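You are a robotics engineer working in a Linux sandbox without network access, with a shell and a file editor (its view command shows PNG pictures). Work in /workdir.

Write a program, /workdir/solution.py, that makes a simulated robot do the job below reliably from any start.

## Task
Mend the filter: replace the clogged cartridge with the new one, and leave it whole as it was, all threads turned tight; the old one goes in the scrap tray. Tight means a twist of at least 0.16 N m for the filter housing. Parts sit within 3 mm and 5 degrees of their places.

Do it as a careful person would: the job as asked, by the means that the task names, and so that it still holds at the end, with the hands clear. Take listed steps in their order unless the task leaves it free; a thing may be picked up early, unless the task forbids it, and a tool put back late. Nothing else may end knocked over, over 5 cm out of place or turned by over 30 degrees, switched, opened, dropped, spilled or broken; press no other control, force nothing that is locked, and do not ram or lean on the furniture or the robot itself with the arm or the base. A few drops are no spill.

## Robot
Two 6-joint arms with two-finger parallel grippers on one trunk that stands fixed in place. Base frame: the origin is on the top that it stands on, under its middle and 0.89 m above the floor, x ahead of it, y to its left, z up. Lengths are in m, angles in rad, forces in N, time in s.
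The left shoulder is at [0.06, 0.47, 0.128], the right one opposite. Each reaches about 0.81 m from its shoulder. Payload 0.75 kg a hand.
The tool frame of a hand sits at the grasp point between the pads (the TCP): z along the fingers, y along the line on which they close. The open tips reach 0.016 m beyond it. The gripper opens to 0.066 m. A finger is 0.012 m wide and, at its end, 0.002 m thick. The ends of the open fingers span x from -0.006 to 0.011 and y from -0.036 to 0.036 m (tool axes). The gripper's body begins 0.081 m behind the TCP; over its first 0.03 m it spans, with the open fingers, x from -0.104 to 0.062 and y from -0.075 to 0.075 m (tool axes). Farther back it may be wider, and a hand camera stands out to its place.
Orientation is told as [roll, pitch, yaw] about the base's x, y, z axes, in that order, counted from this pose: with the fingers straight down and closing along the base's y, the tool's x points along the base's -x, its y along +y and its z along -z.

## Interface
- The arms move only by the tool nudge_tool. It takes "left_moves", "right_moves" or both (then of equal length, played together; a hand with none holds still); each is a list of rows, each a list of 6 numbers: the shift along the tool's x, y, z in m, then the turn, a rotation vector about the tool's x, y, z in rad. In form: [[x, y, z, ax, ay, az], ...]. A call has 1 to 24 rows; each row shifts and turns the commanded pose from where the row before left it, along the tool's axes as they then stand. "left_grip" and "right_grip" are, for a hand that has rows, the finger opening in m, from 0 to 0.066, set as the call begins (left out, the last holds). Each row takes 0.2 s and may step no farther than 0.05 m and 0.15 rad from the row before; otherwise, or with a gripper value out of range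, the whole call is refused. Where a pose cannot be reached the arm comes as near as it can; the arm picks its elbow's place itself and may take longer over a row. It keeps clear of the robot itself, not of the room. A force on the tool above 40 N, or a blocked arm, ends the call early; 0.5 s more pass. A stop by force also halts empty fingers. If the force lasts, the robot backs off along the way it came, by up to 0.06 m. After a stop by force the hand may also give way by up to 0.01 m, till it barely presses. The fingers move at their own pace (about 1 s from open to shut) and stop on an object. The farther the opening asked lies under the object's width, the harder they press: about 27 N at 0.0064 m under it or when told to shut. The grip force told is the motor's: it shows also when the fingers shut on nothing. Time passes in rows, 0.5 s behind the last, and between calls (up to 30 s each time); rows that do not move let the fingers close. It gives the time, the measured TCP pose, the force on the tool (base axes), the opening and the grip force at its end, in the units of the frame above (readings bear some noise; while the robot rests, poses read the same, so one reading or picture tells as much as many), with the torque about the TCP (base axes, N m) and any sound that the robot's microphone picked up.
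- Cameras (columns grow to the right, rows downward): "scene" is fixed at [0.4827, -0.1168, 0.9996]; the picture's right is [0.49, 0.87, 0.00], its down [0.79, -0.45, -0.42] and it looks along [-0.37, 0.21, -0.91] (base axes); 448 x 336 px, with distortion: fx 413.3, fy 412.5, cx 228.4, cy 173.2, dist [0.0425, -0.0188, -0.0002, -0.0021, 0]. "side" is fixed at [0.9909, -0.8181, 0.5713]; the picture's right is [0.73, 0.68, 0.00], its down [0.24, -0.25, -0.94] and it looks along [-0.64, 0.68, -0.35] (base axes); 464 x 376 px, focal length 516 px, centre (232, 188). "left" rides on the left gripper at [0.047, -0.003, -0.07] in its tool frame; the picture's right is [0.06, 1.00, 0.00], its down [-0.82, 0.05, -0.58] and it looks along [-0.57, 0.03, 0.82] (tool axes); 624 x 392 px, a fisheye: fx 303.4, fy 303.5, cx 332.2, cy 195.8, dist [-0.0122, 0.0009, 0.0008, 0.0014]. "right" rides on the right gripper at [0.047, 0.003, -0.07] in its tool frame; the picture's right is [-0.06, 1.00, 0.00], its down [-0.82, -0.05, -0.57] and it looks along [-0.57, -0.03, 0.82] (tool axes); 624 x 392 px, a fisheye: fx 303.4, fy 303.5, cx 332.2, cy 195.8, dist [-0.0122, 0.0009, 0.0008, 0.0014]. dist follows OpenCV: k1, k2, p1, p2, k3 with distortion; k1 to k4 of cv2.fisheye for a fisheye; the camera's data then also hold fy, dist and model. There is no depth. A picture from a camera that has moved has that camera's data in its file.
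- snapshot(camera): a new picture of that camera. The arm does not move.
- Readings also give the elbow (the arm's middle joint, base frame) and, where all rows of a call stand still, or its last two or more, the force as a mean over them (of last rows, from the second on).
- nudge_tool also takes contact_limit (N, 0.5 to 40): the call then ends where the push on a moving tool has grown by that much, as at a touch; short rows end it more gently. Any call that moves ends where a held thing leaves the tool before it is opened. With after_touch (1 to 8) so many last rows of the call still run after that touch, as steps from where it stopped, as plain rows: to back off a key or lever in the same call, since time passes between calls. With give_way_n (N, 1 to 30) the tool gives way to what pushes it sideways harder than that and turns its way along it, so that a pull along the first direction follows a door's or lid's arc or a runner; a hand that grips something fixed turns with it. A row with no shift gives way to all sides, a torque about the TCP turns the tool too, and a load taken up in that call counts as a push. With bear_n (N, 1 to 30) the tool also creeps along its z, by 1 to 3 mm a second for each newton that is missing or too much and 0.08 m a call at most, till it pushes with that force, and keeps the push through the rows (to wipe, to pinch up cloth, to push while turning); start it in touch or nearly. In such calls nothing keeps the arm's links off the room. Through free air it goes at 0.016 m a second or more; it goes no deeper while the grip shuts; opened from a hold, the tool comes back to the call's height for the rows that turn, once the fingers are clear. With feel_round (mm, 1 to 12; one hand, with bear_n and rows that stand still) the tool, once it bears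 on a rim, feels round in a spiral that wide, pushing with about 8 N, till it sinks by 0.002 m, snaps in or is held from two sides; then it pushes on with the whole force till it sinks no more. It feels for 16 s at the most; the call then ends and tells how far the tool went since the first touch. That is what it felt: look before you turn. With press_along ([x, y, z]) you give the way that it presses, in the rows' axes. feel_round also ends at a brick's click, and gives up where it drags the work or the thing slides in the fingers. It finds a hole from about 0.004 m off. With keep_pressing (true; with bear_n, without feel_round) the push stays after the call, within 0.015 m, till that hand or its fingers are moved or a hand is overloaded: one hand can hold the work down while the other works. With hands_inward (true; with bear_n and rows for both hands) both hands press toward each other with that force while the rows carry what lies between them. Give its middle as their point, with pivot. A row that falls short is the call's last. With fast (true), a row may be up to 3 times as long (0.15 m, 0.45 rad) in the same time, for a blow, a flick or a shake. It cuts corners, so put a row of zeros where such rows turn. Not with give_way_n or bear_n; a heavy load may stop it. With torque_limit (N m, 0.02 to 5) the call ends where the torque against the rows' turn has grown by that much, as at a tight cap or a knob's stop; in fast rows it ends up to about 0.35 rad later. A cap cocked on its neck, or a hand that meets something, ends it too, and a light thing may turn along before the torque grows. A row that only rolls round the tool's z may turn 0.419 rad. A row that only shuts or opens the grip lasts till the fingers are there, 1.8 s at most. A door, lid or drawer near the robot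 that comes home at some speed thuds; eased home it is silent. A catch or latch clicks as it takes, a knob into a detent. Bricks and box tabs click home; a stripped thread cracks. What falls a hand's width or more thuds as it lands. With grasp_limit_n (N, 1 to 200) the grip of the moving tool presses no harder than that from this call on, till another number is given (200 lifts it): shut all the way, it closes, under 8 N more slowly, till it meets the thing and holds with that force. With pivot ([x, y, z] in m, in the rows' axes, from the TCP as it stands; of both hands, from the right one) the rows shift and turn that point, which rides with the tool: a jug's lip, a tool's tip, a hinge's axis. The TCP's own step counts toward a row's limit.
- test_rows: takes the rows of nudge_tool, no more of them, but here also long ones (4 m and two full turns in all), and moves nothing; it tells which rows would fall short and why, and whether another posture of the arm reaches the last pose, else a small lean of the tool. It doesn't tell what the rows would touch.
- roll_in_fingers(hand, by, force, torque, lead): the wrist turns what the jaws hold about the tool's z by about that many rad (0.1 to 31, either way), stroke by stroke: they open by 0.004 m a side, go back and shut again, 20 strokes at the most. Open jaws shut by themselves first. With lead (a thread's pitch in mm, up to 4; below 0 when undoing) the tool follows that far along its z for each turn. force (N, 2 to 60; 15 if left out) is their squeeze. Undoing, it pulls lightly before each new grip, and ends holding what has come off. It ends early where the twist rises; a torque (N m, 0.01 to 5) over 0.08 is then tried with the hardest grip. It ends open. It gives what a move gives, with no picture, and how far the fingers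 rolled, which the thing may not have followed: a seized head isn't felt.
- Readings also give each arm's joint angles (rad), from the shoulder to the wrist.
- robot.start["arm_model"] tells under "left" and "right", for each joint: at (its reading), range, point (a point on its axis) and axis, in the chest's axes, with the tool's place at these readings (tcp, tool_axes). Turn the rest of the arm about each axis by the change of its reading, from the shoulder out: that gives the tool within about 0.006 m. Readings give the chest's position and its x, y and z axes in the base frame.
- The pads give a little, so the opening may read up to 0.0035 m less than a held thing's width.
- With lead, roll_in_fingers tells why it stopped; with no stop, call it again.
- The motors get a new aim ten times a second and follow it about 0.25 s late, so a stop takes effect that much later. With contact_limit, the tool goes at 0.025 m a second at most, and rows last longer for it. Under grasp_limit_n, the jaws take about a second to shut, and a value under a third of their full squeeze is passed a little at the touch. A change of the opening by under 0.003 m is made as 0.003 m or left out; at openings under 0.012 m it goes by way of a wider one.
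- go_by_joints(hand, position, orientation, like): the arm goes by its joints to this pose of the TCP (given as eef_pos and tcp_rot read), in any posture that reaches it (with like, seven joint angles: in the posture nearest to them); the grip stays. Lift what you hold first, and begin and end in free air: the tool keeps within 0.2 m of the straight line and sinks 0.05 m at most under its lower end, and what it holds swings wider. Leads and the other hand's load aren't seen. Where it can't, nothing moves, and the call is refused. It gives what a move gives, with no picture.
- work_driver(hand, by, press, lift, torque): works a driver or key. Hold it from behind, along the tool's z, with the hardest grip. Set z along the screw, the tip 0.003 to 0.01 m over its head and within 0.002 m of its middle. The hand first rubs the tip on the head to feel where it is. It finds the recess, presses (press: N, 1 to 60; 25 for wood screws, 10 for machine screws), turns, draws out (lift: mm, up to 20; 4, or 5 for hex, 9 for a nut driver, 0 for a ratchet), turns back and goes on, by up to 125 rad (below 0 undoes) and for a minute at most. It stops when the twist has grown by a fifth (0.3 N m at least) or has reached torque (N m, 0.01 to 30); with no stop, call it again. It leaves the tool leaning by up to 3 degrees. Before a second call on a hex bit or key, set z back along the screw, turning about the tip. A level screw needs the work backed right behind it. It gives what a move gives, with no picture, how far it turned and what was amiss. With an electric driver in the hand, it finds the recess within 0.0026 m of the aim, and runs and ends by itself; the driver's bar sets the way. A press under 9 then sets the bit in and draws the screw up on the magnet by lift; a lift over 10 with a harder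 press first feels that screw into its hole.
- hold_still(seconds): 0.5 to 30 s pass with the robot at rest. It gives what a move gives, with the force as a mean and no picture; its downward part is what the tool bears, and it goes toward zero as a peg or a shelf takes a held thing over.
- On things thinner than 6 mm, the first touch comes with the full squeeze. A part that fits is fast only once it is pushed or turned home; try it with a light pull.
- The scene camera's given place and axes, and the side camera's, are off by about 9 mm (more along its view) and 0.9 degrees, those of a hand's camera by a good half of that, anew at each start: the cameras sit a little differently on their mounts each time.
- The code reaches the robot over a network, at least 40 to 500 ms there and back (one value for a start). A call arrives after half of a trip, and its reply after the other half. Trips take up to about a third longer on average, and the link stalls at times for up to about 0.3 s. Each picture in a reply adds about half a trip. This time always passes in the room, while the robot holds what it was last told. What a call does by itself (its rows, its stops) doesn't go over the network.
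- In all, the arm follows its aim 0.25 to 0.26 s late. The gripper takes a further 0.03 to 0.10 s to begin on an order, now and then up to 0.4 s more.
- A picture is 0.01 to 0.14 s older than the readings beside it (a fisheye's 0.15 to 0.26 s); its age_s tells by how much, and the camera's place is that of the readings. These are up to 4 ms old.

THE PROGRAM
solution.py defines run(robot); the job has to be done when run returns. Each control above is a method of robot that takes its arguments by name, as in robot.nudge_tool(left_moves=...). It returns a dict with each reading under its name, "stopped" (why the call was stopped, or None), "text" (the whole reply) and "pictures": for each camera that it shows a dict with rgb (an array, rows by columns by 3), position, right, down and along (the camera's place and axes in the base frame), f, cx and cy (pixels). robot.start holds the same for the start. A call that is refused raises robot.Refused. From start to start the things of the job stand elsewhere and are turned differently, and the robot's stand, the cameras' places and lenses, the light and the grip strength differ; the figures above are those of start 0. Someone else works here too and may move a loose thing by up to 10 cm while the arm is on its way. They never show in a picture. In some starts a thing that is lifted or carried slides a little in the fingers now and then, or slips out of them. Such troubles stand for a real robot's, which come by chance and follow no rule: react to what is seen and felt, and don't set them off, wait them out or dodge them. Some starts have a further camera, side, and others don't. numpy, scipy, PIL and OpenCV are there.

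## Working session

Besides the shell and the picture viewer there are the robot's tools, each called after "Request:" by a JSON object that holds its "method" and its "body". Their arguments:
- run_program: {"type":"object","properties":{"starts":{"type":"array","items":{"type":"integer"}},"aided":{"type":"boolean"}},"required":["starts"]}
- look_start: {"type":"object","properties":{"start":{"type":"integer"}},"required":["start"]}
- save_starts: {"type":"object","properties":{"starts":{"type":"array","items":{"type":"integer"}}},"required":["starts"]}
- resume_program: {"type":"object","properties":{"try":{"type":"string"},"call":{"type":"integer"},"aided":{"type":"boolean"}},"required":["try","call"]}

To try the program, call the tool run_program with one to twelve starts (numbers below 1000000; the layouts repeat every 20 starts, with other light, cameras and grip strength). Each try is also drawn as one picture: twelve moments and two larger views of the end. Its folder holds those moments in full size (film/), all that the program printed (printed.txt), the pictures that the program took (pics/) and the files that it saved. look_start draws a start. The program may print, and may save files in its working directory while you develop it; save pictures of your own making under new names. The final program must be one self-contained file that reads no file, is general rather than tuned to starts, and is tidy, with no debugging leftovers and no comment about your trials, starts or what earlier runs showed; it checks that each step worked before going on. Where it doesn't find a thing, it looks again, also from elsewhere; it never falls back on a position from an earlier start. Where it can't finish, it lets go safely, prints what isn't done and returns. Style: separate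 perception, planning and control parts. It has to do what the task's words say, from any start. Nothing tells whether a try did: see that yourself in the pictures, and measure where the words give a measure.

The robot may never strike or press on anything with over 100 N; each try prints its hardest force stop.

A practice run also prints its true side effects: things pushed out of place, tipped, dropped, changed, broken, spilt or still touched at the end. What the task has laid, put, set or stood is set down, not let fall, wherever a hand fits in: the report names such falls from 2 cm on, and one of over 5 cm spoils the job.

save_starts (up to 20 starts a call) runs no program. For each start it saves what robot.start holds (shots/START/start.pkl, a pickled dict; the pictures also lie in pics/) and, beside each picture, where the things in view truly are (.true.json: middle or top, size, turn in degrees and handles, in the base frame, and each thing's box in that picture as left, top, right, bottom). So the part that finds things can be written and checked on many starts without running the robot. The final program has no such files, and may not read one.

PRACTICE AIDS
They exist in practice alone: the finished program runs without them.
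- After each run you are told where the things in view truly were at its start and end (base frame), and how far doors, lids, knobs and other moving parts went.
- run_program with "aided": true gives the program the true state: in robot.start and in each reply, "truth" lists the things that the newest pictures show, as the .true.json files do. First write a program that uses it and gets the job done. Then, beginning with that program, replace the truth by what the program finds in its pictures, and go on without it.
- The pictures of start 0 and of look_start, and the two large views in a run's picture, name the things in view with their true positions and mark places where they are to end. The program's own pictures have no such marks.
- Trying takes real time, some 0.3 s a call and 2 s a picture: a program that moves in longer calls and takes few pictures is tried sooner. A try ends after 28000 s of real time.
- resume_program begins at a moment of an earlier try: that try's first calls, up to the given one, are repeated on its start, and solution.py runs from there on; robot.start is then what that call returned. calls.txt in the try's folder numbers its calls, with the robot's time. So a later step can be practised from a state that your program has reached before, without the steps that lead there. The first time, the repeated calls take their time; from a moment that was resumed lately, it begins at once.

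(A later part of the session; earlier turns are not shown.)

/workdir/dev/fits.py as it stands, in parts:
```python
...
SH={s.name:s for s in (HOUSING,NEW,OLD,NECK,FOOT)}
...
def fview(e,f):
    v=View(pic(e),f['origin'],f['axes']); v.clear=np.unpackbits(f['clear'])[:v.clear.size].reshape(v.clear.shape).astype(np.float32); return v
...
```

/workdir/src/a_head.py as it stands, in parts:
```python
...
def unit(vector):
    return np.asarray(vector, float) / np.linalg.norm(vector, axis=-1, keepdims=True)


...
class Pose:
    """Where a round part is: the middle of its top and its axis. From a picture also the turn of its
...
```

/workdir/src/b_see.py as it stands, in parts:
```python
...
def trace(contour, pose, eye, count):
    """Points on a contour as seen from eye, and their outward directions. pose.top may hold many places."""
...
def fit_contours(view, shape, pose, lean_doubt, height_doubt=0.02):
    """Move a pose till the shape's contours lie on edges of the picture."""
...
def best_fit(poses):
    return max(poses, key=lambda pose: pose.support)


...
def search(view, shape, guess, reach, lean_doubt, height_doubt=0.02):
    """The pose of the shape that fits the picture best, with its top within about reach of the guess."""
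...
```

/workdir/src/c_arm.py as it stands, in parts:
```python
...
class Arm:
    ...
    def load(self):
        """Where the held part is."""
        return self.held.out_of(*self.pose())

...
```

```bash
cd /workdir; awk '/===== fit_new/{f=1} f' runs/038_start106/trace.txt | grep -v "offs" | cut -c1-190 | awk '/screw_on/{exit} 1' | grep -E "=====|!!!|pic|lower|WAY|take|release" | head -120
```

```text
===== fit_new call 150
   pic35 fit new cartridge r0.04 sup 0.84 top [59.0, -276.6, 105.2] d [-29.0, -0.6, -3.8] ax [-0.3  0.1] T [0.06, -0.271, 0.057] tilt 0 yaw -111.0 err [-0.6, -5.6, -4.3]
   pic36 fit new cartridge r0.025 sup 0.88 top [58.9, -275.9, 108.0] d [2.2, 0.4, -1.0] ax [-0.4  0.4] T [0.06, -0.271, 0.057] tilt 0 yaw -111.0 err [-0.7, -5.3, -1.5]
   pic37 fit new cartridge r0.015 sup 0.87 top [59.9, -272.8, 108.2] d [1.6, 0.5, -0.8] ax [-0.4  0.2] T [0.06, -0.271, 0.057] tilt 0 yaw -111.0 err [0.3, -2.1, -1.3]
#163 t266 r fit_new/take/grip n1 0  p [59.1, -273.1, 108.8] gap 40.9 Fz 1.5 Tz -0.11  
   pic38 fit new cartridge r0.008 sup 0.62 top [264.4, -33.6, 325.9] d [0.3, 0.1, -0.2] ax [-2. -6.] T [0.266, -0.028, 0.273] tilt 6 yaw -45.0 err [0.2, -0.1, 0.7]
   pic38 fit neck r0.04 sup 1.00 top [186.5, 36.9, 37.9] d [1.7, 3.1, 0.9] ax [0.  0.2] 
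   pic39 fit new cartridge r0.008 sup 0.65 top [185.3, 36.6, 210.7] d [0.0, 0.1, -0.1] ax [ 0.3 -0.2] T [0.185, 0.038, 0.158] tilt 1 yaw -35.0 err [0.1, -1.2, 0.2]
   pic39 fit neck r0.02 sup 1.00 top [187.0, 33.6, 35.6] d [0.6, -3.5, -1.4] ax [ 0.1 -0.5] 
   pic40 fit new cartridge r0.008 sup 0.75 top [191.6, 31.7, 150.7] d [-0.0, -0.0, 0.1] ax [0.2 0.4] T [0.189, 0.033, 0.099] tilt 1 yaw -37.0 err [2.4, -1.7, -0.8]
   pic40 fit neck r0.015 sup 1.00 top [190.9, 32.0, 36.6] d [0.0, 0.6, -0.4] ax [-0.2 -0.2] 
   pic41 fit new cartridge r0.008 sup 0.75 top [190.4, 33.8, 152.8] d [0.0, 0.0, -0.1] ax [ 0.1 -0.5] T [0.188, 0.036, 0.101] tilt 0 yaw -37.0 err [2.3, -1.7, -0.7]
   pic41 fit neck r0.015 sup 1.00 top [190.7, 33.1, 36.4] d [0.1, 0.1, -0.6] ax [-0.6 -0.5] 
   pic42 fit new cartridge r0.008 sup 0.74 top [189.5, 33.8, 153.9] d [0.0, -0.0, -0.0] ax [-0.2 -0.6] T [0.187, 0.036, 0.102] tilt 0 yaw -37.0 err [2.6, -1.6, -0.6]
   pic42 fit neck r0.015 sup 1.00 top [190.7, 33.2, 36.5] d [-0.1, 0.1, -0.5] ax [-0.1 -0.6] 
#183 t299 r enter_neck/lower/go n9   p [191.0, 33.4, 129.6] foot [192.0, 35.3, 24.3] Fz 2.2 Tz 0.08  
#184 t301 r release/open_fingers/grip n1 0.044899999999999995  p [191.2, 33.2, 129.5] gap 45.1 Fz 0.1 Tz -0.06  
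#185 t302 r release/open_fingers/grip n1 0.066  p [191.4, 33.2, 129.5] gap 66.0 Fz 0.0 Tz -0.03  
   pic43 fit new cartridge r0.02 sup 0.76 top [189.9, 33.2, 129.1] d [-1.6, -0.9, -0.2] ax [-0.6 -0.8] T [0.188, 0.035, 0.078] tilt 0 yaw -37.0 err [2.5, -1.0, -1.4]
#187 t305 r fit_new/release/go n8   p [190.2, 33.3, 172.2] gap 66.0 Fz -3.9 Tz 0.05  
   pic44 fit new cartridge r0.02 sup 0.86 top [189.8, 33.2, 128.9] d [-0.8, 0.1, -1.1] ax [-0.6 -0.7] T [0.188, 0.035, 0.078] tilt 0 yaw -37.0 err [2.4, -1.1, -1.6]
===== refit_housing call 191
   pic45 fit housing r0.04 sup 0.72 top [318.6, 193.4, 135.6] d [-0.8, 0.5, -0.4] ax [ 1.6 -1.7] T [0.322, 0.195, 0.068] tilt 0 yaw 34.0 err [-3.4, -1.6, -0.4]
   pic46 fit housing r0.025 sup 0.74 top [323.2, 189.6, 138.9] d [-1.1, 1.7, 2.9] ax [-0.2 -0.3] T [0.322, 0.195, 0.068] tilt 0 yaw 34.0 err [1.2, -5.4, 2.9]
   pic47 fit housing r0.015 sup 0.65 top [322.6, 190.2, 138.4] d [-1.6, 1.5, 2.4] ax [-0.5  0.1] T [0.322, 0.195, 0.068] tilt 0 yaw 34.0 err [0.6, -4.8, 2.4]
#200 t327 l take_housing/take/grip n1 0  p [322.9, 189.1, 134.2] gap 38.7 Fz 5.6 Tz -0.04  
   pic48 fit housing r0.008 sup 0.71 top [263.3, 103.3, 289.3] d [0.0, 0.5, 1.5] ax [-0.1  0.1] T [0.266, 0.109, 0.221] tilt 0 yaw 19.0 err [-2.7, -5.7, 0.3]
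   pic48 fit new cartridge r0.04 sup 0.90 top [186.9, 30.1, 133.5] d [-3.0, -3.1, 3.5] ax [0.5 2.1] T [0.188, 0.035, 0.078] tilt 0 yaw -37.0 err [-1.6, -6.8, 3.0]
#210 t347 l slip_over_cartridge/lower/go n12   p [186.8, 32.4, 246.7] foot [187.1, 33.4, 113.2] Fz 3.2 Tz -0.01  
   pic49 fit housing r0.008 sup 0.83 top [187.2, 33.2, 186.5] d [-0.1, 0.0, 0.1] ax [ 0.1 -0.1] T [0.19, 0.035, 0.12] tilt 1 yaw 7.0 err [-2.8, -1.8, -1.5]
   pic50 fit housing's foot r0.04 sup 0.66 top [196.4, 29.9, 54.3] d [9.5, -3.5, 3.8] ax [-0.1  0.4] 
   pic50 fit neck r0.012 sup 0.98 top [194.6, 28.9, 42.7] d [-1.8, -0.9, 2.0] ax [-0.1 -0.6] 
   WAY [-3.0, 0.1, -13.5] housing ([0.19, 0.036, 0.118], 1) cartridge ([0.188, 0.035, 0.078], 0)
   pic51 fit housing's foot r0.04 sup 0.68 top [193.8, 27.8, 53.1] d [9.7, -3.9, 4.6] ax [-0.2  1.2] 
   pic51 fit neck r0.012 sup 0.97 top [192.8, 30.4, 39.3] d [-1.0, 2.9, -2.3] ax [ 0.3 -0.3] 
   WAY [0.6, 1.1, -11.5] housing ([0.188, 0.034, 0.118], 1) cartridge ([0.188, 0.035, 0.078], 0)
#226 t382 l release/open_fingers/grip n1 0.042899999999999994  p [186.4, 28.3, 163.3] gap 42.9 Fz 1.9 Tz 0.07  
#227 t384 l release/open_fingers/grip n1 0.066  p [186.2, 28.7, 161.9] gap 66.0 Fz -0.7 Tz -0.07  
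   pic52 fit housing r0.02 sup 0.70 top [185.5, 32.2, 168.2] d [0.2, 1.5, 0.1] ax [-0.1 -1. ] T [0.188, 0.035, 0.102] tilt 0 yaw 7.0 err [-2.5, -2.8, -1.8]
#229 t386 l refit_housing/release/go n8   p [186.6, 28.8, 204.8] gap 66.0 Fz -4.1 Tz 0.05  
   pic53 fit housing r0.04 sup 0.67 top [182.3, 30.1, 169.3] d [-2.4, -2.7, 1.1] ax [-4.9 -2. ] T [0.188, 0.035, 0.102] tilt 0 yaw 7.0 err [-5.7, -4.9, -0.7]
   pic54 fit housing r0.025 sup 0.59 top [182.6, 30.5, 168.9] d [0.3, 0.4, -0.4] ax [-4.8 -2.4] T [0.188, 0.035, 0.102] tilt 0 yaw 7.0 err [-5.4, -4.5, -1.1]
   pic55 fit housing r0.015 sup 0.32 top [181.0, 31.2, 171.1] d [-1.6, 0.7, 2.2] ax [-0.7 -0.3] T [0.188, 0.035, 0.102] tilt 0 yaw 7.0 err [-7.0, -3.8, 1.1]
!!!!! TROUBLE the housing can't be found
   pic56 lying housing sup 0.51 flipped 0.19 top [62.1, 263.4, 32.6] axis [-0.93 -0.36  0.02] ([0.188, 0.035, 0.102], 0, 'err', [-62.4, 252.6, -70.5])
   pic57 lying housing sup 0.31 flipped 0.16 top [68.7, 273.7, 24.8] axis [-0.87 -0.5  -0.  ] ([0.188, 0.035, 0.102], 0, 'err', [-60.2, 272.5, -77.1])
   pic58 lying housing sup 0.40 flipped 0.27 top [142.5, 255.2, 31.0] axis [ 0.61 -0.79 -0.01] ([0.188, 0.035, 0.102], 0, 'err', [-86.9, 274.2, -70.0])
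   pic59 lying housing sup 0.39 flipped 0.10 top [77.6, 279.9, 35.9] axis [-0.88 -0.48  0.02] ([0.188, 0.035, 0.102], 0, 'err', [-50.7, 277.4, -67.6])
   pic60 lying housing sup 0.47 flipped 0.15 top [129.4, 179.6, 34.8] axis [-0.87 -0.49  0.04] ([0.188, 0.035, 0.102], 0, 'err', [0.5, 178.2, -69.8])
   pic61 lying housing sup 0.30 flipped 0.08 top [135.0, 166.8, 36.3] axis [-0.38 -0.93 -0.04] ([0.188, 0.035, 0.102], 0, 'err', [-27.4, 194.7, -63.1])
   pic62 lying housing sup 0.37 flipped 0.18 top [195.8, 269.2, 31.3] axis [ 0.98  0.19 -0.02] ([0.188, 0.035, 0.102], 0, 'err', [-59.0, 221.2, -69.6])
   pic63 lying housing sup 0.32 flipped 0.10 top [65.2, 281.9, 31.3] axis [-1.   -0.04 -0.06] ([0.188, 0.035, 0.102], 0, 'err', [-55.0, 249.5, -66.9])
===== refit_housing call 289
   pic64 fit housing r0.04 sup 0.81 top [186.3, 31.4, 166.9] d [1.6, -1.4, -1.2] ax [ 0.3 -1.9] T [0.188, 0.035, 0.102] tilt 0 yaw 7.0 err [-1.7, -3.6, -3.1]
   pic65 fit housing r0.025 sup 0.86 top [185.8, 32.0, 167.8] d [-0.5, 0.5, 0.8] ax [ 0.1 -1.4] T [0.188, 0.035, 0.102] tilt 0 yaw 7.0 err [-2.2, -3.0, -2.2]
   pic66 fit housing r0.015 sup 0.72 top [185.8, 32.3, 168.3] d [0.0, 0.3, 0.6] ax [ 0.1 -0.8] T [0.188, 0.035, 0.102] tilt 0 yaw 7.0 err [-2.2, -2.7, -1.7]
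#301 t622 l take_housing/take/grip n1 0  p [184.8, 32.6, 164.0] gap 38.9 Fz 0.4 Tz -0.01  
   pic67 fit housing r0.008 sup 0.72 top [261.2, 101.4, 289.9] d [0.2, -0.4, 1.8] ax [-1.2  1.4] T [0.265, 0.102, 0.223] tilt 3 yaw 19.0 err [-3.8, -0.6, -1.1]
   pic67 fit new cartridge r0.04 sup 0.85 top [186.0, 36.5, 131.7] d [-0.5, 3.3, 1.7] ax [0.3 1.4] T [0.187, 0.037, 0.078] tilt 0 yaw -36.0 err [-1.2, -1.8, 1.2]
#309 t638 l slip_over_cartridge/lower/go n12   p [187.2, 44.8, 248.4] foot [188.3, 43.2, 116.5] Fz 2.7 Tz 0.00  
   pic68 fit housing r0.008 sup 0.81 top [188.9, 45.0, 185.7] d [-0.1, 0.1, 0.3] ax [ 0.  -0.1] T [0.189, 0.043, 0.121] tilt 2 yaw 8.0 err [-0.1, 2.0, -3.3]
   pic69 fit housing's foot r0.04 sup 0.73 top [193.7, 37.6, 53.3] d [4.9, -7.6, 3.6] ax [0.2 1.4] 
   pic69 fit neck r0.012 sup 1.00 top [191.9, 33.1, 38.9] d [-1.7, -4.2, -1.7] ax [-0.1 -0.9] 
   WAY [-0.6, -5.8, -12.7] housing ([0.189, 0.044, 0.119], 1) cartridge ([0.187, 0.037, 0.078], 0)
   pic70 fit housing's foot r0.04 sup 0.78 top [194.9, 30.2, 54.7] d [6.4, -7.9, 6.5] ax [0.3 2.4] 
   pic70 fit neck r0.012 sup 1.00 top [193.0, 31.9, 41.4] d [-1.8, 2.2, -2.1] ax [ 0.5 -0.8] 
   WAY [-0.4, 0.3, -11.3] housing ([0.19, 0.038, 0.119], 3) cartridge None
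#324 t673 l release/open_fingers/grip n1 0.0432  p [187.5, 37.8, 161.9] gap 43.6 Fz 1.1 Tz 0.07  
#325 t674 l release/open_fingers/grip n1 0.066  p [188.3, 37.1, 161.7] gap 65.6 Fz 2.0 Tz -0.00  
   pic71 fit housing r0.02 sup 0.72 top [186.1, 37.1, 166.8] d [-0.1, 0.6, -0.4] ax [-0.5 -2.1] T [0.187, 0.037, 0.102] tilt 0 yaw 7.0 err [-0.9, 0.1, -3.2]
#327 t676 l refit_housing/release/go n8   p [186.9, 36.9, 206.4] gap 65.6 Fz -3.8 Tz 0.04  
   pic72 fit housing r0.04 sup 0.67 top [186.9, 36.4, 166.5] d [-1.2, -1.9, -0.7] ax [ 0.3 -1. ] T [0.187, 0.037, 0.102] tilt 0 yaw 7.0 err [-0.1, -0.6, -3.5]
   pic73 fit housing r0.025 sup 0.59 top [186.0, 36.3, 166.7] d [-0.9, -0.1, 0.3] ax [ 0.2 -1.4] T [0.187, 0.037, 0.102] tilt 0 yaw 7.0 err [-1.0, -0.7, -3.3]
   pic74 fit housing r0.015 sup 0.58 top [185.1, 36.4, 167.0] d [-0.9, 0.1, 0.3] ax [-0.8 -0.8] T [0.187, 0.037, 0.102] tilt 0 yaw 7.0 err [-1.9, -0.6, -3.0]
```

View /workdir/runs/038_start106/film.png

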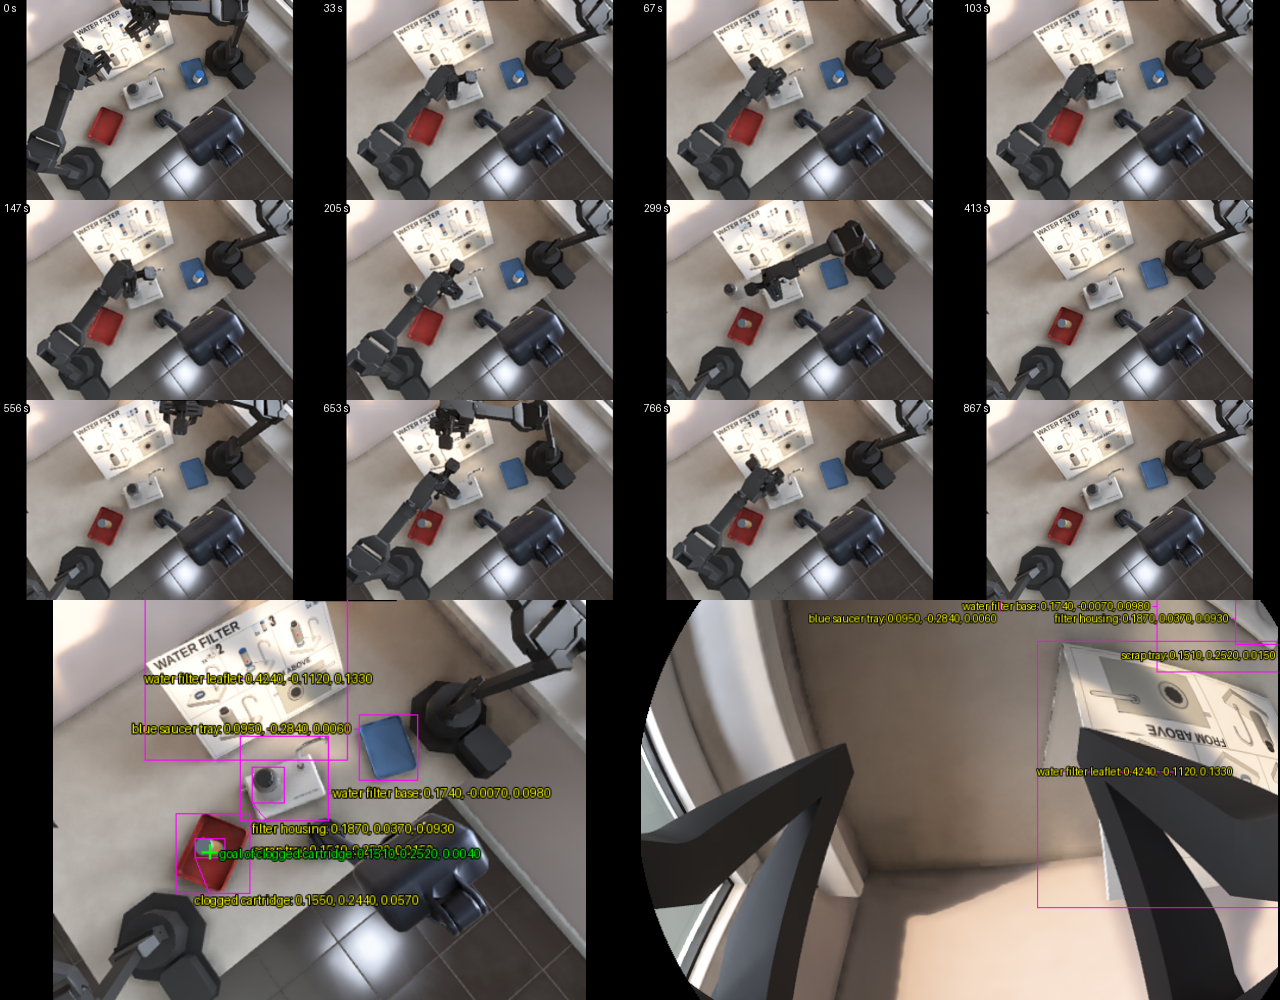

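```bash
cd /workdir; cat dev/fits.py | head -50; python dev/fits.py runs/038_start106 52 53 54 55 73 74 2>&1 | tail -5
```

```text
"""fits.py RUN i j k ... : draw the fits made in these pictures (negative from the end); -z crops round the fit"""
import sys; sys.path.insert(0,'/workdir/dev')
from lib import *
SH={s.name:s for s in (HOUSING,NEW,OLD,NECK,FOOT)}
SH.update({'lying '+s.name:s for s in LYING.values()})
def P(r): return pickle.load(open(sorted(glob.glob('/workdir/runs/%s'%r))[-1]+'/pics.pkl','rb'))
def pic(e): return dict(e['pic'],rgb=cv2.imdecode(e['png'],1))
def fview(e,f):
    v=View(pic(e),f['origin'],f['axes']); v.clear=np.unpackbits(f['clear'])[:v.clear.size].reshape(v.clear.shape).astype(np.float32); return v
def render(e,label,zoom=0,mask=True):
    k=zoom or 1; im=big(pic(e),k); c=None
    for f in e['fits']:
        v=fview(e,f); sh=SH[f['shape']]; pose=Pose(*f['pose'])
        if mask:
            cs,_=cv2.findContours(np.uint8(cv2.resize(v.clear,None,fx=k,fy=k)>.5),cv2.RETR_LIST,cv2.CHAIN_APPROX_SIMPLE); cv2.drawContours(im,cs,-1,(120,0,120),1)
        for ct in sh.contours:
            p=v.project(trace(ct,pose,v.origin,48)[0]); dots(im,p[::2 if zoom else 3],k,(0,255,0) if pose.support>.5 else (255,0,0),1)
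        c=v.project(pose.top); label+=' %s %.2f'%(sh.name[:4],pose.support)
    if zoom and c is not None:
        h=int(400/zoom/2); x=int(np.clip(c[0]-h,0,624-2*h)*k); y=int(np.clip(c[1]-h,0,392-2*h)*k); im=im[y:y+int(2*h*k),x:x+int(2*h*k)].copy()
    cv2.putText(im,label,(3,14),0,.5,(255,255,0),1); return im
if __name__=='__main__':
    ims=[]; zoom=0
    for a in sys.argv[1:]:
        if a.startswith('z'): zoom=float(a[1:])
        elif 'start' in a: run=a; ps=P(a)
        else: ims.append(render(ps[int(a)],'%s #%d'%(run.replace('_start','/'),int(a)%len(ps)),zoom))
    mosaic(ims,4 if zoom else 3,'/workdir/v/m.png')
                                 ~^^^
  File "/workdir/dev/fits.py", line 6, in P
    def P(r): return pickle.load(open(sorted(glob.glob('/workdir/runs/%s'%r))[-1]+'/pics.pkl','rb'))
                                      ~~~~~~~~~~~~~~~~~~~~~~~~~~~~~~~~~~~~~~~^^^^
IndexError: list index out of range
```

View /workdir/v/m.png

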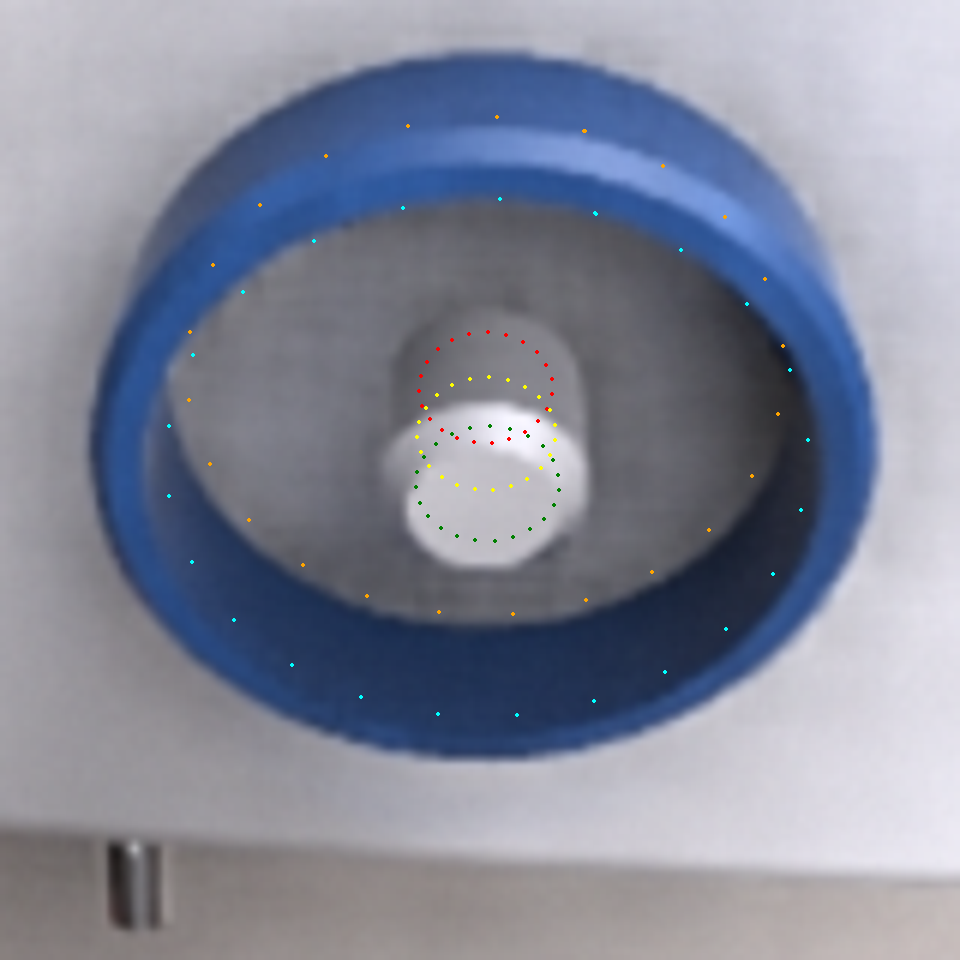

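```bash
cd /workdir; python dev/fits.py 038_start106 52 53 54 55 73 74 2>&1 | tail -5; cat dev/lib.py | head -20; for f in runs/038_start*/trace.txt; do echo $f $(grep -E "fit housing r" $f | sed -e 's/.*sup //' | cut -c1-4 | sort -n | head -5); done
```

```text
import sys, glob, pickle, time; sys.path.insert(0,'/workdir/dev')
import numpy as np
np.set_printoptions(precision=4, suppress=True, linewidth=200)
for _f in sorted(glob.glob('/workdir/src/[a-z]_*.py')): exec(compile(open(_f).read(),_f,'exec'))
from geo import mosaic, dots, draw, big
def L(r): return pickle.load(open(sorted(glob.glob('/workdir/runs/%s'%r))[-1]+'/log.pkl','rb'))
def toolpose(e):
    s=e['cam']; return np.array(e['read'][s+'_eef_pos']), Rotation.from_euler('xyz',e['read'][s+'_tcp_rot']).as_matrix()@FINGERS_DOWN
def overlay(view,shape,pose,k=2,size=110,dbg=None,label=""):
    im=big(view.picture,k)
    for c in shape.contours:
        p=view.project(trace(c,pose,view.origin,48)[0])
        if c.kind=='sides': draw(im,p[:24],k,(0,255,0)); draw(im,p[24:],k,(0,255,0))
        else: draw(im,p,k,(0,255,0))
    if dbg is not None: dots(im,dbg[0][~dbg[1]&dbg[2]],k,(255,0,0),1)
    c=view.project(pose.below(min(shape.length,0.06)/2)); x=int(np.clip(c[0]-size,0,view.rgb.shape[1]-2*size)*k); y=int(np.clip(c[1]-size,0,view.rgb.shape[0]-2*size)*k)
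    im=im[y:y+int(2*size*k),x:x+int(2*size*k)].copy(); cv2.putText(im,'%s %.2f'%(label,pose.support),(3,14),0,.5,(255,255,0),1)
    return im
def rays(view,uv):
    p=view.picture; k=p['dist']; x=(uv[...,0]-p['cx'])/p['f']; y=(uv[...,1]-p['cy'])/p['fy']; td=np.hypot(x,y); t=td.copy()
runs/038_start106/trace.txt 0.32 0.55 0.55 0.55 0.57
runs/038_start109/trace.txt 0.57 0.57 0.59 0.60 0.61
runs/038_start110/trace.txt 0.58 0.59 0.59 0.61 0.61
runs/038_start60/trace.txt 0.56 0.56 0.57 0.57 0.57
runs/038_start61/trace.txt 0.58 0.59 0.61 0.61 0.62
runs/038_start62/trace.txt 0.56 0.57 0.59 0.59 0.59
runs/038_start63/trace.txt 0.48 0.50 0.53 0.53 0.53
runs/038_start64/trace.txt 0.51 0.54 0.54 0.55 0.55
runs/038_start65/trace.txt 0.59 0.62 0.63 0.63 0.63
runs/038_start66/trace.txt 0.58 0.58 0.59 0.59 0.63
runs/038_start67/trace.txt 0.62 0.63 0.63 0.63 0.63
runs/038_start68/trace.txt 0.54 0.58 0.59 0.59 0.59
```

View /workdir/v/m.png

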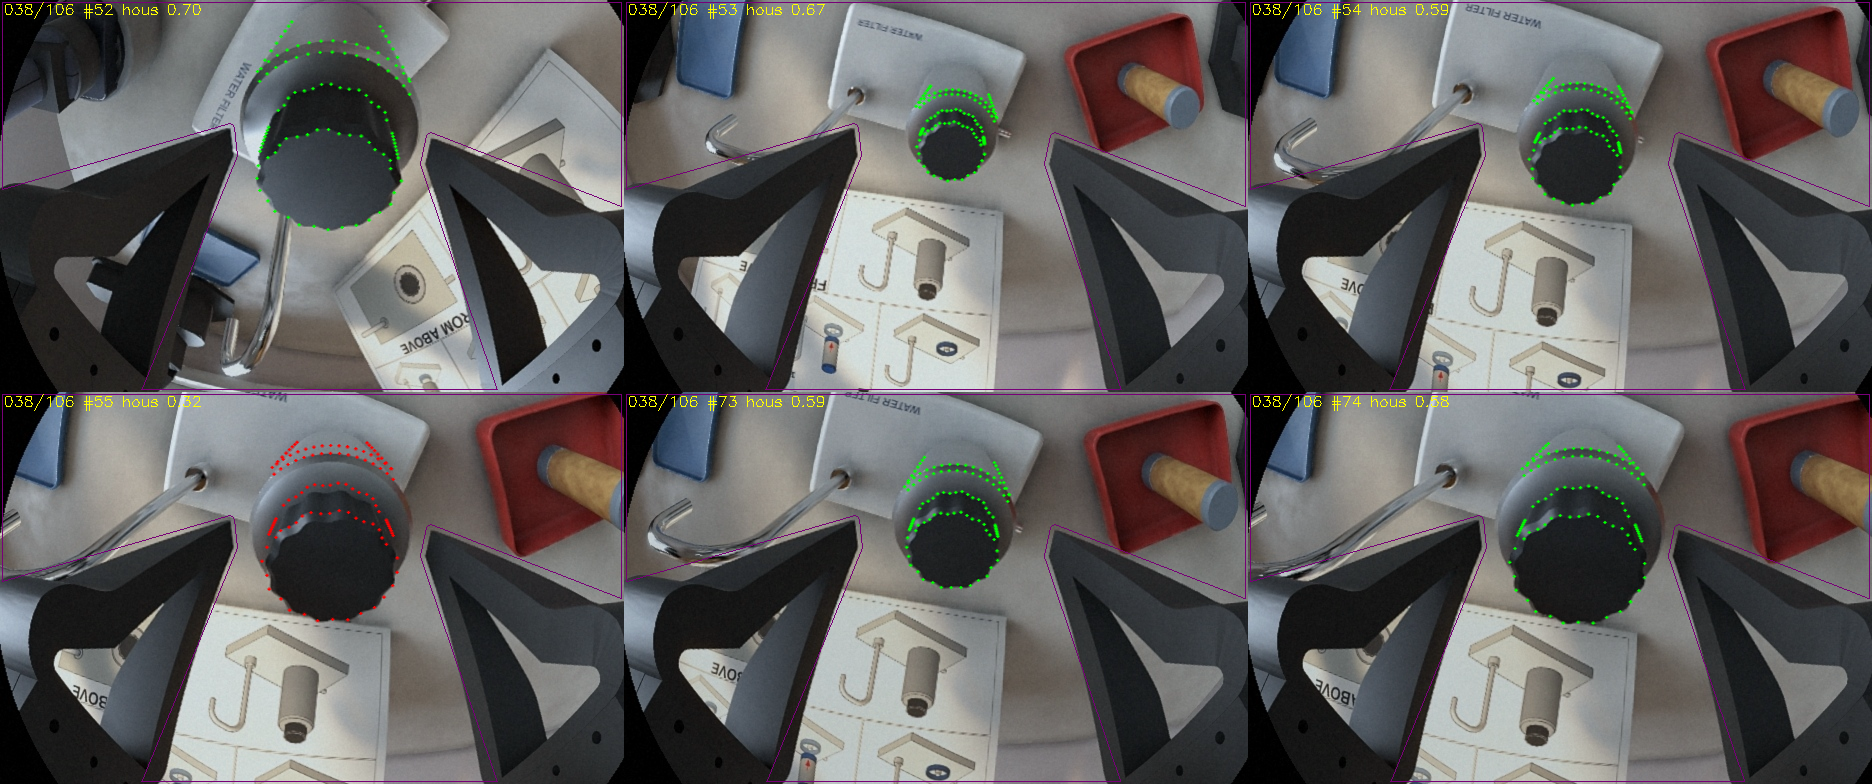

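```bash
cd /workdir; cat > dev/t_restart.py <<'E'
import sys; sys.path.insert(0,'/workdir/dev')
from fits import *
def search2(view, shape, guess, reach, lean_doubt, height_doubt=0.02):
    found = search(view, shape, guess, reach, lean_doubt, height_doubt)
    if found.support > 0.55: return found
    sight = unit(found.top - view.origin)
    return best_fit([found]+[fit_contours(view, shape, Pose(found.top + d*sight, guess.axis), lean_doubt, height_doubt) for d in (-0.004,-0.002,0.002,0.004)])
for run in sorted(glob.glob('/workdir/runs/038_start*'))+sorted(glob.glob('/workdir/runs/028_start*')):
    ps=pickle.load(open(run+'/pics.pkl','rb'))
    for i,e in enumerate(ps):
        for f in e['fits']:
            if 'guess' in f and f['pose'][3]<0.53:
                v=fview(e,f); a=search(v,SH[f['shape']],Pose(*f['guess']),f['reach'],*f['args']); b=search2(v,SH[f['shape']],Pose(*f['guess']),f['reach'],*f['args'])
                print(run[-12:],i,f['shape'],f['reach'],'%.2f %.2f %.2f'%(f['pose'][3],a.support,b.support),np.round((b.top-a.top)*1000,1))
E
python dev/t_restart.py
```

```text
038_start106 55 housing 0.015 0.32 0.33 0.65 [-1.   1.3  3.8]
038_start109 38 new cartridge 0.04 0.14 0.15 0.16 [0.2 0.  0. ]
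/038_start60 38 new cartridge 0.04 0.13 0.13 0.16 [ 1.5  1.  -2.6]
/038_start62 34 new cartridge 0.04 0.19 0.21 0.21 [0. 0. 0.]
/038_start63 29 clogged cartridge 0.008 0.42 0.35 0.40 [ 0.2 -1.7 -3.4]
/038_start63 60 housing 0.015 0.53 0.52 0.54 [ 0. -0.  0.]
/038_start63 61 housing 0.015 0.50 0.49 0.49 [ 0.  0. -0.]
/038_start63 68 housing 0.015 0.48 0.49 0.49 [ 0.  0. -0.]
/038_start64 69 housing 0.015 0.51 0.54 0.54 [0. 0. 0.]
/028_start40 33 new cartridge 0.04 0.14 0.15 0.16 [-1.1 -0.4  1.5]
/028_start40 36 new cartridge 0.04 0.19 0.18 0.20 [ 0.3  0.2 -0.8]
/028_start40 36 new cartridge 0.14 0.18 0.17 0.19 [-0.1  0.2  0.4]
/028_start40 37 new cartridge 0.04 0.19 0.17 0.18 [ 0.2 -0.  -0.1]
/028_start40 37 new cartridge 0.14 0.17 0.17 0.18 [ 0.1 -0.1 -0. ]
/028_start40 38 new cartridge 0.04 0.21 0.20 0.21 [-0.  -0.1 -0.1]
/028_start40 38 new cartridge 0.14 0.21 0.20 0.23 [ 1.5 -1.5 -4.7]
/028_start40 39 new cartridge 0.04 0.13 0.13 0.13 [ 4.2  2.6 -7.3]
/028_start40 39 new cartridge 0.14 0.19 0.18 0.19 [ 0.8 -0.1 -7.9]
/028_start40 40 new cartridge 0.04 0.24 0.22 0.22 [0. 0. 0.]
/028_start40 40 new cartridge 0.14 0.22 0.22 0.22 [0. 0. 0.]
/028_start40 48 new cartridge 0.04 0.18 0.21 0.21 [ 0.9  0.6 -0.3]
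/028_start40 48 new cartridge 0.14 0.20 0.17 0.20 [ 0.5 -0.  -0.8]
/028_start40 49 new cartridge 0.04 0.23 0.25 0.25 [0. 0. 0.]
/028_start40 49 new cartridge 0.14 0.18 0.18 0.18 [0. 0. 0.]
/028_start40 50 new cartridge 0.04 0.24 0.26 0.26 [0. 0. 0.]
/028_start40 50 new cartridge 0.14 0.26 0.27 0.27 [0. 0. 0.]
/028_start40 51 new cartridge 0.04 0.27 0.16 0.16 [0. 0. 0.]
/028_start40 51 new cartridge 0.14 0.17 0.18 0.19 [ 0.3 -0.  -0.5]
/028_start40 52 new cartridge 0.04 0.23 0.25 0.25 [0. 0. 0.]
/028_start40 52 new cartridge 0.14 0.23 0.22 0.28 [-0.1  0.9 -0.6]
/028_start40 61 new cartridge 0.04 0.21 0.20 0.22 [ 1.1  0.8 -2.1]
/028_start40 61 new cartridge 0.14 0.22 0.21 0.22 [ 0.1 -0.1 -0.5]
/028_start40 62 new cartridge 0.04 0.20 0.19 0.20 [-0.  -0.1 -0.1]
/028_start40 62 new cartridge 0.14 0.18 0.17 0.21 [ 0.  -0.   0.2]
/028_start40 63 new cartridge 0.04 0.26 0.25 0.25 [0. 0. 0.]
/028_start40 63 new cartridge 0.14 0.23 0.26 0.26 [0. 0. 0.]
/028_start40 64 new cartridge 0.04 0.28 0.31 0.31 [0. 0. 0.]
/028_start40 64 new cartridge 0.14 0.19 0.20 0.20 [0. 0. 0.]
/028_start40 65 new cartridge 0.04 0.21 0.26 0.26 [0. 0. 0.]
/028_start40 65 new cartridge 0.14 0.33 0.32 0.32 [0. 0. 0.]
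/028_start40 72 new cartridge 0.008 0.07 0.04 0.05 [-3.4  0.6 -0.5]
/028_start40 78 new cartridge 0.008 0.45 0.44 0.44 [0. 0. 0.]
/028_start40 79 new cartridge 0.008 0.50 0.51 0.51 [-0.1 -0.   0. ]
/028_start40 96 new cartridge 0.008 0.43 0.45 0.47 [ 0.1 -0.1 -0.1]
/028_start40 97 new cartridge 0.008 0.48 0.48 0.52 [  1.   -4.2 -10.1]
/028_start40 98 new cartridge 0.008 0.48 0.48 0.49 [ 0.1 -0.  -0.1]
/028_start40 107 new cartridge 0.02 0.15 0.19 0.23 [  5.8  -7.8 -15.3]
/028_start40 110 new cartridge 0.015 0.50 0.48 0.48 [-0.   0.1  0.3]
/028_start40 111 new cartridge 0.015 0.49 0.46 0.46 [0. 0. 0.]
/028_start40 114 new cartridge 0.015 0.49 0.46 0.47 [-0.1  0.   0.1]
/028_start40 115 new cartridge 0.015 0.50 0.49 0.49 [0. 0. 0.]
/028_start40 116 new cartridge 0.015 0.48 0.47 0.47 [0. 0. 0.]
/028_start43 55 housing 0.015 0.52 0.52 0.53 [0. 0. 0.]
/028_start43 56 housing 0.015 0.50 0.49 0.49 [0. 0. 0.]
/028_start43 57 housing 0.015 0.52 0.52 0.52 [0. 0. 0.]
/028_start43 58 housing 0.015 0.50 0.51 0.51 [0. 0. 0.]
/028_start43 60 housing 0.015 0.53 0.51 0.53 [0. 0. 0.]
/028_start45 31 new cartridge 0.04 0.17 0.17 0.17 [0. 0. 0.]
/028_start49 31 new cartridge 0.04 0.16 0.15 0.15 [0. 0. 0.]
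```

```bash
cd /workdir; python - <<'E'
import glob,re,pickle,numpy as np,collections
R=collections.defaultdict(list)
for f in sorted(glob.glob('runs/02[5-9]_start*/trace.txt')+glob.glob('runs/038_start*/trace.txt')):
    ps=None
    for l in open(f):
        m=re.match(r"\s+pic(\d+) lying (.*?) sup ([\d.]+).*'err', \[(.*?)\]",l)
        if m:
            ps=ps or pickle.load(open(f.replace('trace.txt','pics.pkl'),'rb'))
            e=np.linalg.norm(eval('['+m[4]+']')); cam=ps[int(m[1])]['cam']
            R[(m[2],'hand' if cam in('left','right') else 'fixed','true' if e<30 else 'false')].append(float(m[3]))
for k in sorted(R): print(k,sorted(R[k]))
E
```

```text
('clogged cartridge', 'fixed', 'true') [0.28, 0.63, 0.65, 0.66, 0.66, 0.66, 0.69, 0.7, 0.73, 0.78, 0.81, 0.84, 0.84]
('clogged cartridge', 'hand', 'true') [0.57, 0.61, 0.64, 0.64, 0.64, 0.65, 0.65, 0.66, 0.66, 0.66, 0.66, 0.69, 0.7, 0.72, 0.72, 0.76, 0.77, 0.77, 0.78, 0.79, 0.81, 0.82, 0.84, 0.86]
('housing', 'fixed', 'false') [0.25, 0.38, 0.4, 0.41, 0.44, 0.44, 0.5, 0.51]
('housing', 'fixed', 'true') [0.33, 0.55, 0.58, 0.61, 0.63, 0.63, 0.7, 0.71, 0.71, 0.71, 0.73, 0.74, 0.74, 0.75, 0.75, 0.79, 0.8, 0.82, 0.82, 0.84, 0.87]
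('housing', 'hand', 'false') [0.24, 0.24, 0.26, 0.29, 0.3, 0.3, 0.31, 0.32, 0.33, 0.33, 0.33, 0.35, 0.35, 0.36, 0.37, 0.38, 0.39, 0.39, 0.41, 0.42, 0.43, 0.43, 0.47, 0.49, 0.51]
('housing', 'hand', 'true') [0.27, 0.29, 0.43, 0.44, 0.44, 0.45, 0.46, 0.48, 0.48, 0.48, 0.48, 0.5, 0.5, 0.51, 0.53, 0.54, 0.54, 0.55, 0.55, 0.56, 0.57, 0.57, 0.57, 0.59, 0.62, 0.63, 0.64, 0.64, 0.64, 0.65, 0.67, 0.67, 0.67, 0.68, 0.68, 0.7, 0.7, 0.71, 0.71, 0.72, 0.72, 0.72, 0.73, 0.73, 0.74, 0.74, 0.74, 0.76, 0.77, 0.77, 0.8, 0.81, 0.82, 0.86]
('new cartridge', 'fixed', 'false') [0.2, 0.21, 0.21, 0.22, 0.22, 0.22, 0.23, 0.23, 0.23, 0.24, 0.24, 0.24, 0.25, 0.31, 0.32, 0.34, 0.36, 0.45, 0.46, 0.48, 0.56]
('new cartridge', 'fixed', 'true') [0.29, 0.32, 0.33, 0.33, 0.36, 0.4, 0.43, 0.45, 0.46, 0.46, 0.48, 0.48, 0.49, 0.52, 0.55, 0.55, 0.59, 0.61, 0.64, 0.67]
('new cartridge', 'hand', 'false') [0.14, 0.24, 0.25, 0.25, 0.27, 0.27, 0.27, 0.28, 0.28, 0.29, 0.3, 0.3, 0.31, 0.33, 0.33, 0.34, 0.35, 0.36, 0.39, 0.39, 0.4, 0.5, 0.65]
('new cartridge', 'hand', 'true') [0.36, 0.4, 0.41, 0.42, 0.5, 0.52, 0.55, 0.55, 0.56, 0.57, 0.57, 0.57, 0.59, 0.61, 0.61, 0.62, 0.62, 0.63, 0.63, 0.65, 0.66, 0.66, 0.66, 0.66, 0.67, 0.68, 0.68, 0.68, 0.69, 0.69, 0.7, 0.7, 0.71, 0.72, 0.72, 0.73, 0.73, 0.73, 0.73, 0.76, 0.77, 0.79, 0.79]
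```

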